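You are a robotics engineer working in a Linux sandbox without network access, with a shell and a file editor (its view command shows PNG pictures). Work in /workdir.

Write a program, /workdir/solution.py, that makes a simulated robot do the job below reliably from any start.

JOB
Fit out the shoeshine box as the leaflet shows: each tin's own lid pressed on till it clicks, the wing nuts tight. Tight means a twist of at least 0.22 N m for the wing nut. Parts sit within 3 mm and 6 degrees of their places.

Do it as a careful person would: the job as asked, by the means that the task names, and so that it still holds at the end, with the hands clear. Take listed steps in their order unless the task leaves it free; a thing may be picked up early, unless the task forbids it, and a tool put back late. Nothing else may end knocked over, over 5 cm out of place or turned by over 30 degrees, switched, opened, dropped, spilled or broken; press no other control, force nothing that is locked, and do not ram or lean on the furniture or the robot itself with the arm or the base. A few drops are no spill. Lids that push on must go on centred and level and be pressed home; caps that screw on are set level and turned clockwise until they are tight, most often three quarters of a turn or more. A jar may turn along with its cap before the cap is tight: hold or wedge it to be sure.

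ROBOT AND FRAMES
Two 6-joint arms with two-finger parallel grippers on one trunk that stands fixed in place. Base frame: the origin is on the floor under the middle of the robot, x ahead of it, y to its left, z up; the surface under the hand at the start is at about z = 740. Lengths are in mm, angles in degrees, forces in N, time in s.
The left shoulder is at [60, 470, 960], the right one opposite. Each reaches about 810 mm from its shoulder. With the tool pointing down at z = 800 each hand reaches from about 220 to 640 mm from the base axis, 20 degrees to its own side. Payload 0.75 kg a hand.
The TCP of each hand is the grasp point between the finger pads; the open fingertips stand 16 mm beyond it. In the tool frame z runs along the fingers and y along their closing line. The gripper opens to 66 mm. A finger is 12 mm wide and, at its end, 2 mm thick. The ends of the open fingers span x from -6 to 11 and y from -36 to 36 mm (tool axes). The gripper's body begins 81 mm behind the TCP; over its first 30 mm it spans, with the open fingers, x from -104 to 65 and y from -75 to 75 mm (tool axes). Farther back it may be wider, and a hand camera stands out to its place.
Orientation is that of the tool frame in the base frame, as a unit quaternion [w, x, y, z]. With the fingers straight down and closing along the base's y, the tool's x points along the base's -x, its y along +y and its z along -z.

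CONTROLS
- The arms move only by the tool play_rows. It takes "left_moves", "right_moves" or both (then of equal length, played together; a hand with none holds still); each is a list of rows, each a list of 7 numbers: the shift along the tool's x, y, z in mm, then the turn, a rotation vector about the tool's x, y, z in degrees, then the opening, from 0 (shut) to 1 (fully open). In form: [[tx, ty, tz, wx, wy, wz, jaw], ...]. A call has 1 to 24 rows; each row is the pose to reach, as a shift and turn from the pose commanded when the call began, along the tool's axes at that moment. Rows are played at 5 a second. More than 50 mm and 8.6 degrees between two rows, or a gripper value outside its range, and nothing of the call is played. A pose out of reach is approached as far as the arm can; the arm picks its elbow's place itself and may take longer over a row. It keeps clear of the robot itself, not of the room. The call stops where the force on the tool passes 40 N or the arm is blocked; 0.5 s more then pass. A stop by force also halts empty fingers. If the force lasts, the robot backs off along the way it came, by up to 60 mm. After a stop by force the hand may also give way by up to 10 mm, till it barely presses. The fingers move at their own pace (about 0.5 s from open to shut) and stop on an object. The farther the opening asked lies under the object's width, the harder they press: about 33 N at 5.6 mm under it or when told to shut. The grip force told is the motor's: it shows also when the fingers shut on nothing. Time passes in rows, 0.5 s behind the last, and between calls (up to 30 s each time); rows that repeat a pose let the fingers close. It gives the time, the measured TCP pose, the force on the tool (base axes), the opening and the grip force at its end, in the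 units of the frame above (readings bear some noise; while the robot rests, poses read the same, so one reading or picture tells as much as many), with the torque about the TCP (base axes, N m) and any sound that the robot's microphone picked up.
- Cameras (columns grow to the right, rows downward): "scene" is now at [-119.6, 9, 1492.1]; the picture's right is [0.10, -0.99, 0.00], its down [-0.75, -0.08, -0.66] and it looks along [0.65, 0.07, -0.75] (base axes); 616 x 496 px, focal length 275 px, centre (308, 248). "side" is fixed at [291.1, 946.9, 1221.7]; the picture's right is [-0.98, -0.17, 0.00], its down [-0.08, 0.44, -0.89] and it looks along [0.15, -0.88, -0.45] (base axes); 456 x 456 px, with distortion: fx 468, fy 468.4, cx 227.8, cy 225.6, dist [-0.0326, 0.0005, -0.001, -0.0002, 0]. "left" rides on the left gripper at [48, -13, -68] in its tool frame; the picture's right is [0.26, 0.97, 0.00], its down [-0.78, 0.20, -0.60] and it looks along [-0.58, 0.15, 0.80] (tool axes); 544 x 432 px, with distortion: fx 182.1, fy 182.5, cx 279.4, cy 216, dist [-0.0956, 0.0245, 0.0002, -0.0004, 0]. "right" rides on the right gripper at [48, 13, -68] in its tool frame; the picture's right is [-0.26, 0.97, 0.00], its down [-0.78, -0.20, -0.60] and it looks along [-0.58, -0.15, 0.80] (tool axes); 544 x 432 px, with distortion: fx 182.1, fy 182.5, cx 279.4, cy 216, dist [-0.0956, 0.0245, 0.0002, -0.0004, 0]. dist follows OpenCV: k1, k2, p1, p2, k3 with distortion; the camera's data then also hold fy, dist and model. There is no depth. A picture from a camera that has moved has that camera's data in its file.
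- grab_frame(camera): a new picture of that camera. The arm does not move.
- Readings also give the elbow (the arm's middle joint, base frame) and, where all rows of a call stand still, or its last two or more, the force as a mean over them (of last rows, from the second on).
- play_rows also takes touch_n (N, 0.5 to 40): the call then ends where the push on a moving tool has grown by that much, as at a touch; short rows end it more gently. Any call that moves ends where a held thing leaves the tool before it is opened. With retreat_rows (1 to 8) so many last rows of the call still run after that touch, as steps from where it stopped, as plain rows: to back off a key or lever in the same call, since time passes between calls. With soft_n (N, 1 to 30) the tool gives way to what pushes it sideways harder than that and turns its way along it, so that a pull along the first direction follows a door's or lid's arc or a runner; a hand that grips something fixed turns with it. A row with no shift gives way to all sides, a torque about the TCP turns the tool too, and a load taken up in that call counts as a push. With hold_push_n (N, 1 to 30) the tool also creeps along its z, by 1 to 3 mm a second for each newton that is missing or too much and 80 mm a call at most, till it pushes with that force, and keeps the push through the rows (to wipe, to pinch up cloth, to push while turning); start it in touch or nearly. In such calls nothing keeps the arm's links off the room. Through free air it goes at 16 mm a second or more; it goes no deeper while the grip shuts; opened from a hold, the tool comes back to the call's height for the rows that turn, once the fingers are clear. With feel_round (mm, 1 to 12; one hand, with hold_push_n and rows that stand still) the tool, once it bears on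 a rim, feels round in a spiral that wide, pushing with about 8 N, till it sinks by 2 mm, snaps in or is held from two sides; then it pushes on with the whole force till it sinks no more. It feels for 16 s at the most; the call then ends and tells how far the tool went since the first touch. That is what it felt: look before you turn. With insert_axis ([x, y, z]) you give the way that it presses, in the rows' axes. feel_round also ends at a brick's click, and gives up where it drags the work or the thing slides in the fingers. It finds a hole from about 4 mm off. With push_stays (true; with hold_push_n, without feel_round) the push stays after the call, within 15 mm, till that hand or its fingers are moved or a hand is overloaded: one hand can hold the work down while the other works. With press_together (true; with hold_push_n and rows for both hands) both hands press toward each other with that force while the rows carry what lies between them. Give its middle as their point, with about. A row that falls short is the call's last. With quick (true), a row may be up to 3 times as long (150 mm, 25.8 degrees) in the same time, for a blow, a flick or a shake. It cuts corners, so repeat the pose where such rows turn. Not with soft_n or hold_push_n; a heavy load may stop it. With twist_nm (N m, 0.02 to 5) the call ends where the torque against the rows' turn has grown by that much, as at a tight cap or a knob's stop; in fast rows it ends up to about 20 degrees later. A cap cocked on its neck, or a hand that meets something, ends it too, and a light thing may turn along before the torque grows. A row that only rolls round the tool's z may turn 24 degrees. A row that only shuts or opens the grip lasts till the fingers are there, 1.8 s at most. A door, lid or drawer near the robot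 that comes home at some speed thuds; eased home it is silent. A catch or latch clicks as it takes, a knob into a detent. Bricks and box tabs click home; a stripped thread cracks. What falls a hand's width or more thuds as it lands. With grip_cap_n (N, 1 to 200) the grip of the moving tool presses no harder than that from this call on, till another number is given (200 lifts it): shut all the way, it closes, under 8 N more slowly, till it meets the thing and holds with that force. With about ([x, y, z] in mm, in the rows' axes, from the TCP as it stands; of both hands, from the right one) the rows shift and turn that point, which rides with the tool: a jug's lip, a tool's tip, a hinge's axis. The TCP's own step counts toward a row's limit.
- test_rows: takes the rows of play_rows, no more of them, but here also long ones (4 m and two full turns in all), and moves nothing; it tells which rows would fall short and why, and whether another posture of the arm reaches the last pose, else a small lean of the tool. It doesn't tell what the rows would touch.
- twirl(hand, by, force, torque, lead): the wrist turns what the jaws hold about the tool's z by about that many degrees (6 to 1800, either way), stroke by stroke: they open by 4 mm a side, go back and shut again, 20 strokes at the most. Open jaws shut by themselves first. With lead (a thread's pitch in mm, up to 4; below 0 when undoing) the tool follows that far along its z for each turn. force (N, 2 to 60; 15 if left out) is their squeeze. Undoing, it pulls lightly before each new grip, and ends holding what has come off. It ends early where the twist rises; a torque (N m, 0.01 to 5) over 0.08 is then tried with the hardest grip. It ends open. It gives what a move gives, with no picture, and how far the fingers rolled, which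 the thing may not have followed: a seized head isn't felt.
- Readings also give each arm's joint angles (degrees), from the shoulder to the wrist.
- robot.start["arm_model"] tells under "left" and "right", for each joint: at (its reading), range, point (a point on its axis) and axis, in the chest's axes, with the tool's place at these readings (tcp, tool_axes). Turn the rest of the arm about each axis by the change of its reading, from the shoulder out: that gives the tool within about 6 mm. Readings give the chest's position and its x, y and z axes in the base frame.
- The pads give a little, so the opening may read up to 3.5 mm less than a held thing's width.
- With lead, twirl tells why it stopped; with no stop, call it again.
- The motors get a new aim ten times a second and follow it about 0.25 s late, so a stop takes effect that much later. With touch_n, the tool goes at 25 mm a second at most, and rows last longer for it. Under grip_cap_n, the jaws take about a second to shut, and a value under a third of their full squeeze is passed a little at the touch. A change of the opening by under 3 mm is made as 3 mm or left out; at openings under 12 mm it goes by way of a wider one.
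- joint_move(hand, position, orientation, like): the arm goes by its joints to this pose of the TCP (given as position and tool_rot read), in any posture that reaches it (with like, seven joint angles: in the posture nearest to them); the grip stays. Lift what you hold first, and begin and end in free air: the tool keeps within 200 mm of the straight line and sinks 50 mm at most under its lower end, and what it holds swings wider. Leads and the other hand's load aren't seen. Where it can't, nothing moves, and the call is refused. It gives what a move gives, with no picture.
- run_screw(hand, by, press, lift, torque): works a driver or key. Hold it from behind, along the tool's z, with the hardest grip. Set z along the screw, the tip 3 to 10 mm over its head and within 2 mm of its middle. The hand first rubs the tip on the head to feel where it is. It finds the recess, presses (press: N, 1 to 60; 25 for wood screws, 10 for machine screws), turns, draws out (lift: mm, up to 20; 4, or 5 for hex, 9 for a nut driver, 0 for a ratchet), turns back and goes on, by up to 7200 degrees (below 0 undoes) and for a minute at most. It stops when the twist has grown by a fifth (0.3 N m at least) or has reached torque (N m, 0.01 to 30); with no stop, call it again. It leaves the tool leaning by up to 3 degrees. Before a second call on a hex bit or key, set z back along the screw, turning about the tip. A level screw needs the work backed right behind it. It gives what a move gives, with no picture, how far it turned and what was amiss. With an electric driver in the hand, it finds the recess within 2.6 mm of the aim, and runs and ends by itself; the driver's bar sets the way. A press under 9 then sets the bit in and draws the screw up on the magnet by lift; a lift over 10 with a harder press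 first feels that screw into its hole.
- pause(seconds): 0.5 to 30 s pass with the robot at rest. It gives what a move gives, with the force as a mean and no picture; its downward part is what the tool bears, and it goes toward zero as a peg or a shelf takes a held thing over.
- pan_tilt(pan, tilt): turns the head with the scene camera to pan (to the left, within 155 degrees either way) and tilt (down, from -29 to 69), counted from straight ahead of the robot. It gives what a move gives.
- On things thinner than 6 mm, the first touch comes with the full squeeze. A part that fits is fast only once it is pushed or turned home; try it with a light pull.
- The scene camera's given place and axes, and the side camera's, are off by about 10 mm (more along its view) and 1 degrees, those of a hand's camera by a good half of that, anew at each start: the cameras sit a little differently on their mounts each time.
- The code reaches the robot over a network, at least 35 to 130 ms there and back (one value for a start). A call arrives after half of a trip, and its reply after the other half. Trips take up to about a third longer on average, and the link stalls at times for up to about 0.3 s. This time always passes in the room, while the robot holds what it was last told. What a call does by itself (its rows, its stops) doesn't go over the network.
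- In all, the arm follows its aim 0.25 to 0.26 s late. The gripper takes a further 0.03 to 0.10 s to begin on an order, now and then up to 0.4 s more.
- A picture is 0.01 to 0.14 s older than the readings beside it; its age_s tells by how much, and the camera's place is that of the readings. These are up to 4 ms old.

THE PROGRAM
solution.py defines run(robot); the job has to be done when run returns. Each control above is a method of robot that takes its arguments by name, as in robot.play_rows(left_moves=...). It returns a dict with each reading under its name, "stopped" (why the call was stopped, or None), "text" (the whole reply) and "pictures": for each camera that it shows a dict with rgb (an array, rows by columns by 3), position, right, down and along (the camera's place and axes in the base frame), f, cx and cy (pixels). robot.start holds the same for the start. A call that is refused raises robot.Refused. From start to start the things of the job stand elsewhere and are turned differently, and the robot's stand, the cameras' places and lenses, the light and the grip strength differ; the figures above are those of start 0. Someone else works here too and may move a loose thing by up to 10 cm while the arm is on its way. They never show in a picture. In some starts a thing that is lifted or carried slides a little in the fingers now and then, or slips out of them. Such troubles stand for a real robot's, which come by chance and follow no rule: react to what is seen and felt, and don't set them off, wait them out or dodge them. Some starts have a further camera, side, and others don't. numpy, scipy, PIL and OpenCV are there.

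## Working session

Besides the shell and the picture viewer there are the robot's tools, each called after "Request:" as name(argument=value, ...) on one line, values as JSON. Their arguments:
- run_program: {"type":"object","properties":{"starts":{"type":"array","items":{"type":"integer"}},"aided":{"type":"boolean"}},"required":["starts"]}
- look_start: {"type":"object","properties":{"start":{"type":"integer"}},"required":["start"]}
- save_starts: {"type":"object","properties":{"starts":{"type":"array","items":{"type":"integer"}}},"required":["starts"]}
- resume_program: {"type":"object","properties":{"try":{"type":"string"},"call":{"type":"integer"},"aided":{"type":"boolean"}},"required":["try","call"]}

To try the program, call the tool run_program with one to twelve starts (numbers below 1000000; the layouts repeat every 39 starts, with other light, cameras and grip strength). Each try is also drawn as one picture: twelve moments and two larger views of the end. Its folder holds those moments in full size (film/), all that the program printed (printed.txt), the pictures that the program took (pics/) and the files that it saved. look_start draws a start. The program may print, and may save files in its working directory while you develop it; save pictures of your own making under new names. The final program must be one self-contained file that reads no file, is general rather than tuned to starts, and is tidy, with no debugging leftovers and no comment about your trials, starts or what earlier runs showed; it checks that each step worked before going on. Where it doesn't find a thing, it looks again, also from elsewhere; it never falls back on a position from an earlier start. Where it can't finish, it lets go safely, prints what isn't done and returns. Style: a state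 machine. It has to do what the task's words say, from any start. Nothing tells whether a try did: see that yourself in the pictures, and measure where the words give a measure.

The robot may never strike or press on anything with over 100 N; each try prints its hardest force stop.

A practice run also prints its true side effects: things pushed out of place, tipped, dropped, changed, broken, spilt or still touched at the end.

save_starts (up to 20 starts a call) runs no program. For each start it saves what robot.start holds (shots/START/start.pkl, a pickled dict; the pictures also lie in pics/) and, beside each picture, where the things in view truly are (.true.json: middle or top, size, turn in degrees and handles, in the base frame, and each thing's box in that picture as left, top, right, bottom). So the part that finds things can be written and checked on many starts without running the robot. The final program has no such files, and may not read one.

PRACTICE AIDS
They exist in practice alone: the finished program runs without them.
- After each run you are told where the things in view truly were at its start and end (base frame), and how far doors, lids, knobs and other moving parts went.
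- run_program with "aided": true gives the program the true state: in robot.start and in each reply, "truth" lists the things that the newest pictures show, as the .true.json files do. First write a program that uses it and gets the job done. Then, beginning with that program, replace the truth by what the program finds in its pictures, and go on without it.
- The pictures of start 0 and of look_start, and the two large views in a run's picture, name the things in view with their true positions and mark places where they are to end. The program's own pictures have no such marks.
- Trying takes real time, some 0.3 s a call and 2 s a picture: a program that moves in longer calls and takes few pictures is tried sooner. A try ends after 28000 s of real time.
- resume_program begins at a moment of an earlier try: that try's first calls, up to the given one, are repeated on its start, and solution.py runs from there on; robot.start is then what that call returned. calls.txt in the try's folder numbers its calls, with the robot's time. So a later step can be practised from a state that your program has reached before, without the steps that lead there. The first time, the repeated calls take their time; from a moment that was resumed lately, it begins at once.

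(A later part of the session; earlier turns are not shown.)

View /workdir/tmp/a.png

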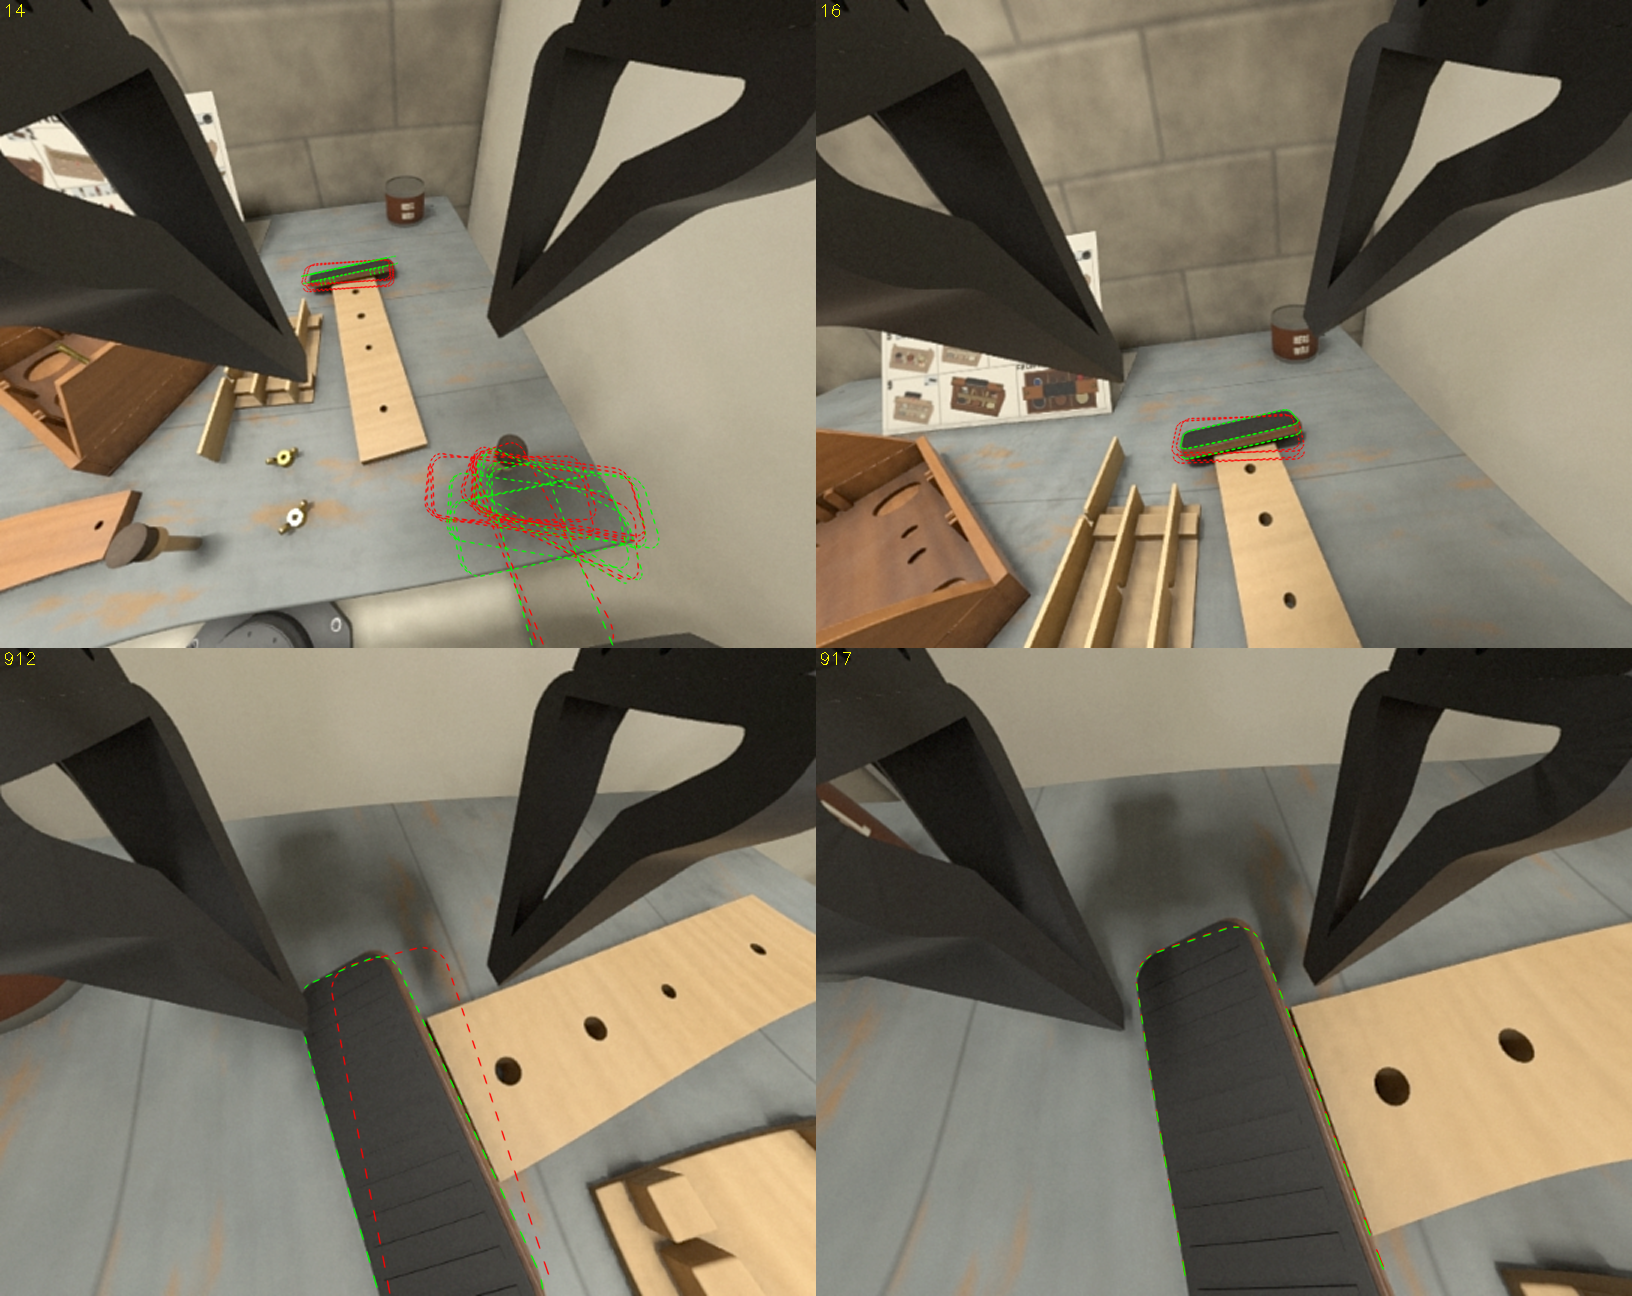

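```bash
cd /workdir && wc -l src/*.py exp/*.py && tail -3 tmp/st1_*.txt; ls tmp/st1_*; ps aux | grep st1 | head
```

```text
   165 src/a_geo.py
   313 src/b_vision.py
    93 src/c_filter.py
   255 src/d_shapes.py
   225 src/d_skins.py
   410 src/e_cell.py
   311 src/f_plan.py
   227 src/g_find.py
   265 src/h_layout.py
   482 src/i_hands.py
   365 src/j_job.py
    78 src/z_dev.py
     1 exp/_rs.py
     1 exp/_t.py
    86 exp/dbg.py
    15 exp/drop.py
    10 exp/dv.py
    22 exp/e1.py
    23 exp/e10.py
    19 exp/e11.py
    28 exp/e12.py
    30 exp/e13.py
    12 exp/e14.py
    13 exp/e15.py
    37 exp/e2.py
     9 exp/e3.py
    24 exp/e30.py
    11 exp/e31.py
    32 exp/e4.py
    19 exp/e5.py
    11 exp/e6.py
    20 exp/e7.py
    38 exp/e8.py
    31 exp/e9.py
     1 exp/full.py
    42 exp/lib0.py
    52 exp/lib1.py
    27 exp/n1.py
     3 exp/rs.py
  3806 total
tmp/st1_0.pkl
tmp/st1_0.txt
tmp/st1_1.pkl
tmp/st1_1.txt
agent    12883  0.0  0.0   4320  2700 ?        S    13:56   0:00 grep st1
```

```bash
cd /workdir && cat src/j_job.py
```

```text
# ---------------------------------------------------------------- the job

COLOURS = ("black", "brown", "neutral")
THINGS = [("leaflet", "leaflet", None), ("box", "box", None), ("footrest bar", "bar", None), ("foot pad", "pad", None),
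          ("pad's rest", "rest", None), ("rack", "rack", None), ("long divider", "long", None),
          *[("short divider", "short", None)] * 2, *[(f"{c}-capped bottle", "bottle", c) for c in ("blue", "red")],
          *[(f"{c} {kind}", kind, c) for c in COLOURS for kind in ("tin", "lid")],
          *[("dauber", "dauber", None)] * 2, *[("wing nut", "nut", None)] * 2]
LEAFLET = [("long", None, flat(0, 0, DECK_Z)),
           *[("short", None, flat(x, 0, DECK_Z, 90)) for x in (-CROSS_X, CROSS_X)],
           *[(kind, colour, flat(x, -ROW_Y, z)) for kind, z in (("tin", POCKET_Z), ("lid", POCKET_Z + 14))
             for colour, x in zip(COLOURS, (-POCKET_X, 0, POCKET_X))],
           ("bottle", "blue", flat(-POCKET_X, ROW_Y, POCKET_Z)),
           *[("dauber", None, flat(x, ROW_Y, POCKET_Z)) for x in (-DAUBER_X, DAUBER_X)],
           ("bottle", "red", flat(POCKET_X, ROW_Y, POCKET_Z)),
           ("bar", None, flat(0, 0, GABLE_Z)),
           *[("nut", None, flat(x, 0, GABLE_Z + BAR_HEIGHT)) for x in (-STUD_X, STUD_X)],
           ("pad", None, flat(0, 0, GABLE_Z + BAR_HEIGHT - PEG_LENGTH))]
DROPS = {"tin": range(0, 19, 2), "lid": range(8, 19, 2), "pad": (0, 3, 6)}
LAST_GRASPS = {"nut": pinches((0, 0, 4), 16.5, 14, most=0)}
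SLIDING_KINDS = ("bar", "pad")
MOST_TROUBLES = 8


class State(enum.Enum):
    SURVEY = enum.auto()
    LOOK_OVER = enum.auto()
    SEARCH = enum.auto()
    TRACE = enum.auto()
    PLAN = enum.auto()
    MOVE_BOX = enum.auto()
    SLIDE = enum.auto()
    APPROACH = enum.auto()
    PICK = enum.auto()
    SET_DOWN = enum.auto()
    HAND_OVER = enum.auto()
    LAY_DOWN = enum.auto()
    INSERT = enum.auto()
    VERIFY = enum.auto()
    CHECK = enum.auto()
    NUDGE = enum.auto()
    PRESS = enum.auto()
    SCREW = enum.auto()
    RECOVER = enum.auto()
    FINISH = enum.auto()
    DONE = enum.auto()


class Task:
    """One part's place in the box, and how far the work on it has come."""

    def __init__(self, box, kind, colour, seat):
        self.kind, self.colour, self.seat = kind, colour, seat
        self.goal = Goal(box, seat, DROPS.get(kind, (0,)), LAST_GRASPS.get(kind))
        self.thing, self.done, self.troubles, self.nudges, self.presses, self.first_sound = None, False, 0, 0, 0, 0

    def suits(self, thing):
        return (thing.kind, thing.colour) == (self.kind, self.colour)


class Job:
    """The state machine: each state is the method of its name, which gives the next state."""

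    def __init__(self, robot):
        self.cell = Cell(robot)
        self.planner, self.finder = Planner(self.cell), Finder(self.cell)
        self.things = [self.cell.add(*entry) for entry in THINGS]
        self.layout, self.box = Layout(self.cell, self.planner), self.cell.first("box")
        self.hands = Hands(self.cell, self.planner, self.finder, self.layout)
        self.tasks = [Task(self.box, *entry) for entry in LEAFLET]
        self.state, self.box_place, self.haul = State.SURVEY, None, None
        self.thing, self.leg, self.tries, self.handed = None, None, 0, False

    @property
    def task(self):
        return next((task for task in self.tasks if not task.done), self.tasks[-1])

    def run(self):
        while self.state is not State.DONE:
            self.state = self.advance()

    def advance(self):
        try:
            return getattr(self, self.state.name.lower())()
        except Exception as trouble:
            print(f"{self.state.name}: {trouble}")
            self.task.troubles += 1
            if self.state is State.FINISH:
                return State.DONE
            return State.RECOVER if self.task.troubles <= MOST_TROUBLES + 3 else State.FINISH

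    def survey(self):
        """Clear the head's view, find the large things, and look at all the table with both hands."""
        paths = {arm: self.planner.sweep(arm, arm.q, arm.joints(PARK[arm.hand])) for arm in self.cell.arms.values()}
        length = max(map(len, paths.values()))
        self.cell.play({arm: (path + path[-1:] * (length - len(path)), FULL_OPENING) for arm, path in paths.items()})
        self.cell.robot.pan_tilt(pan=0, tilt=48)
        views = [self.cell.picture()]
        for arm in self.cell.arms.values():
            for T in vantages(arm):
                arm.follow(self.planner.sweep(arm, arm.q, arm.joints(T)))
                views.append(self.cell.picture(arm))
            arm.follow(self.planner.sweep(arm, arm.q, paths[arm][-1]))
        self.finder.take_bearings(views)
        self.finder.find_all(self.things, views)
        return State.PLAN

    def look_over(self):
        self.hands.park()
        self.finder.refresh()
        return State.PLAN

    def search(self):
        """Look for what is missing with both hands, from other places each time."""
        views = []
        for arm in self.cell.arms.values():
            for T in vantages(arm, 1.0):
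                with contextlib.suppress(Trouble):
                    self.planner.travel(arm, T, FULL_OPENING)
                    views.append(self.cell.picture(arm))
                    self.finder.follow_up(views[-1:], [self.box, self.finder.table])
            self.hands.park()
        views.append(self.cell.picture())
        self.finder.find_all([t for t in self.things if t.local is None], views)
        if self.box.known and (self.task.thing or self.spares()):
            return State.PLAN
        for thing in [t for t in self.things if t.local is None and self.task.suits(t)][:1]:
            thing.last = self.finder.locate(thing, views)[1]
        raise Trouble("a part is missing")

    def trace(self):
        """Find a lost thing again; one that has come to lie at its seat is left there and checked."""
        thing, task = next(t for t in self.things if t.lost), self.task
        self.hands.trace(thing)
        if task.suits(thing) and not task.thing and self.box.known and not thing.fallen:
            off = inv(task.goal.T) @ thing.T
            if norm(off[:3, 3]) < 15 and (thing.kind in ROUND_KINDS + ("nut",) or abs(wrap(yaw_of(off), 180)) < 6):
                thing.hand_to(self.box, *SEATED)
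                self.thing, task.thing, thing.seated = thing, thing, True
                return State.SCREW if thing.kind == "nut" else State.CHECK
        return State.LOOK_OVER

    def spares(self):
        return [t for t in self.things if t.known and not t.seated and self.task.suits(t)]

    def plan(self):
        """Decide what is to be moved next, and how."""
        if self.thing and isinstance(self.thing.parent, Arm):
            return self.plan_held()
        if self.task.done or self.task.troubles > MOST_TROUBLES:
            return State.FINISH
        if any(thing.lost for thing in self.things):
            return State.TRACE
        if not self.box.known or not (self.task.thing or self.spares()):
            return State.SEARCH
        if not self.box_is_set:
            return self.plan_box()
        if self.task.thing:
            return State.VERIFY
        self.thing = min(self.spares(), key=lambda t: norm((t.T - self.task.goal.T)[:3, 3]) + 500 * (not t.parent and not t.fallen))
        if self.task.kind == "lid":
            tin = next(task.thing for task in self.tasks if (task.kind, task.colour) == ("tin", self.task.colour))
            self.task.goal.local = flat(*(tin.local[:2, 3] + 0.4 * (self.task.seat - tin.local)[:2, 3]), self.task.seat[2, 3])
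        self.leg = self.layout.route(self.thing, self.task.goal)
        if self.leg is None:
            self.task.troubles += 0.5
            self.thing, self.leg = self.layout.make_way(self.thing, self.task.goal)
        if self.leg:
            return State.APPROACH
        if self.thing.fallen or self.thing.kind in SLIDING_KINDS and not self.thing.parent:
            return State.SLIDE
        self.thing.lose()
        raise Trouble(f"there is no way to bring the {self.thing.name}")

    @property
    def box_is_set(self):
        """Whether the box stands where it was put; the fuller it is, the farther it may have strayed."""
        if not self.box.known or self.box_place is None:
            return False
        strayed = norm(unstep(inv(self.box_place) @ self.box.T) * vec(1, 1, 1, 3, 3, 3))
        return self.layout.bar.seated or strayed < (50 if self.tasks[0].done else 25)

    def plan_held(self):
        """A part in a hand gets two tries at its place; else it is stood up to be taken anew, handed over or laid down."""
        thing, task = self.thing, self.task
        wanted = task.suits(thing) and self.box.known and self.box_place is not None and (self.tries < 2 or thing.kind in DIVIDERS)
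        self.leg = self.layout.put_away(thing.parent, [task.goal] * (wanted and task.goal.admits(thing)))
        if self.leg:
            return State.INSERT if self.leg.goal.parent else State.SET_DOWN
        return State.LAY_DOWN if self.handed or thing.kind == "nut" else State.HAND_OVER

    def plan_box(self):
        """Choose where the box is to stand; whatever is in its way is moved first."""
        stuck = collections.Counter()
        for landing in self.layout.landings()[:400]:
            if any(stuck[thing] > 1 for thing in landing.blockers) or stuck.total() > 12:
                continue
            if not self.tasks[0].done and not self.admits_divider(landing):
                continue
            stays = np.array_equal(landing.T, self.box.T)
            self.haul = None if stays else self.layout.haul(landing.T)
            pull = [self.box.T] if stays else self.haul.pull
            blockers = landing.blockers + [t for t in self.layout.touched(pull[1:], 5) if t.kind in GRASPS]
            if blockers:
                self.thing = min(blockers, key=lambda thing: thing.kind == "bar")
                self.leg = self.layout.aside(self.thing, [self.box.T, landing.T] + pull[-1:] * (self.thing.kind != "bar"))
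                if self.leg:
                    return State.APPROACH
                stuck[self.thing] += 1
            elif not stays:
                return State.MOVE_BOX
            else:
                self.box_place = self.box.T
                if self.box.T[1, 0] > 0 and not self.tasks[0].done:
                    self.tasks[1:3] = sorted(self.tasks[1:3], key=lambda task: -task.goal.T[1, 3])
                return State.PLAN
        self.thing = next((thing for thing in stuck if thing.kind in SLIDING_KINDS), None)
        if self.thing:
            return State.SLIDE
        raise Trouble("there is no room for the box")

    def admits_divider(self, landing):
        """Whether a hand could take the long divider from the rack and put it in, were the box at a landing."""
        with contextlib.ExitStack() as stack:
            stack.enter_context(self.box.imagined(None, landing.T))
            for thing in landing.blockers:
                stack.enter_context(thing.imagined(None, None))
            return self.layout.direct(self.cell.first("long"), self.tasks[0].goal, 12.0) is not None

    def move_box(self):
        self.hands.haul(self.haul)
        return State.LOOK_OVER

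    def slide(self):
        """Slide a part that no hand can take where it lies to where one can, and find it again."""
        self.task.troubles += 0.5
        way = self.layout.way_in(self.thing)
        try:
            self.hands.nudge(self.thing, way)
            self.thing.local = shifted(self.thing.T, way)
        finally:
            self.thing.lose()
        return State.LOOK_OVER

    def approach(self):
        if self.hands.approach(self.leg, self.thing):
            return State.PICK
        self.task.troubles += 0.5
        self.hands.retreat(self.leg.arm)
        return State.PLAN

    def pick(self):
        self.tries, self.handed = 0, False
        self.hands.pick(self.leg, self.thing)
        if self.leg.goal is None:
            return State.PLAN
        return State.INSERT if self.leg.goal.parent else State.SET_DOWN

    def set_down(self):
        self.hands.set_down(self.leg, self.thing)
        return State.LOOK_OVER

    def hand_over(self):
        self.handed = True
        plan = self.planner.meeting(self.thing, self.task.goal if self.task.suits(self.thing) and self.box.known else None)
        if plan:
            self.hands.hand_over(plan, self.thing)
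        return State.PLAN

    def lay_down(self):
        self.task.troubles += 0.5
        self.hands.lay_down(self.thing.parent)
        return State.LOOK_OVER

    def insert(self):
        self.tries += 1
        self.task.first_sound = len(self.cell.sounds)
        if self.thing.kind == "nut":
            self.hands.start_nut(self.leg, self.thing)
        else:
            self.hands.insert(self.leg, self.thing)
        if self.leg.goal is not self.task.goal:
            return State.LOOK_OVER
        self.task.thing, self.thing.seated = self.thing, True
        return State.VERIFY

    def verify(self):
        if self.task.kind == "nut":
            return State.SCREW
        self.hands.verify(self.task.thing, self.task.goal.local)
        return State.CHECK

    def misfit(self, task):
        """How far a task's part is from its seat: sideways, in height, and tilted."""
        off = inv(task.seat) @ task.thing.local
        return norm(off[:2, 3]), off[2, 3], tilt_of(off)

    @property
    def clicked(self):
        return any("snap" in sound for sound in self.cell.sounds[self.task.first_sound:])

    def check(self):
        """See that the part sits in its place, and go on to press it home if it is a lid."""
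        task = self.task
        aside, high, tilt = self.misfit(task)
        if aside > 3 or high > 2.5 + (task.kind == "lid") or tilt > 4.5:
            if task.kind in ("tin", "lid") and aside < 12 and task.nudges < 4:
                return State.NUDGE
            task.thing.seated = False
            raise Trouble(f"the {task.thing.name} does not sit right")
        if task.kind == "lid" and not self.clicked:
            if task.presses < 2:
                return State.PRESS
            print(f"no click was heard from the {task.thing.name}")
        task.done = True
        return State.LOOK_OVER

    def nudge(self):
        """A lid that hangs on its tin's rim has to go toward its high side; a tin has to go toward its pocket."""
        task, thing = self.task, self.task.thing
        task.nudges += 1
        way = (task.goal.T - thing.T)[:3, 3] * vec(1, 1, 0)
        if task.kind == "lid" and norm(way) < 6:
            way = unit(thing.T[:3, 2] * vec(1, 1, 0)) * (4 if self.clicked or task.nudges == 3 else -4)
        self.hands.nudge(thing, way + 2 * unit(way))
        return State.VERIFY

    def press(self):
        self.task.presses += 1
        self.hands.press(self.task.thing)
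        return State.VERIFY

    def screw(self):
        self.hands.screw(self.task.thing)
        self.task.done = True
        return State.LOOK_OVER

    def recover(self):
        """Draw the hands back. A part that has left the fingers has to be looked for."""
        if self.task.thing and not self.task.thing.seated:
            self.task.thing = None
        for arm in self.cell.arms.values():
            held = arm.held
            if held and arm.width < max(arm.grasp.width - 6, 1.2):
                held.lose()
            if self.planner.clearance(arm, arm.q, arm.width, self.planner.obstacles(arm), 15, arm.held) < 15:
                if not arm.held:
                    arm.grip(min(FULL_OPENING, arm.width + 8))
                self.hands.retreat(arm)
        return State.LOOK_OVER if self.finder.table.known else State.SURVEY

    def finish(self):
        left = [f"{task.colour or ''} {task.kind}".strip() for task in self.tasks if not task.done]
        print("not done: " + ", ".join(left) if left else "the box is fitted out")
        for arm in self.cell.arms.values():
            if arm.held:
                self.hands.lay_down(arm)
        self.hands.park()
        return State.DONE


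def run(robot):
    Job(robot).run()
```

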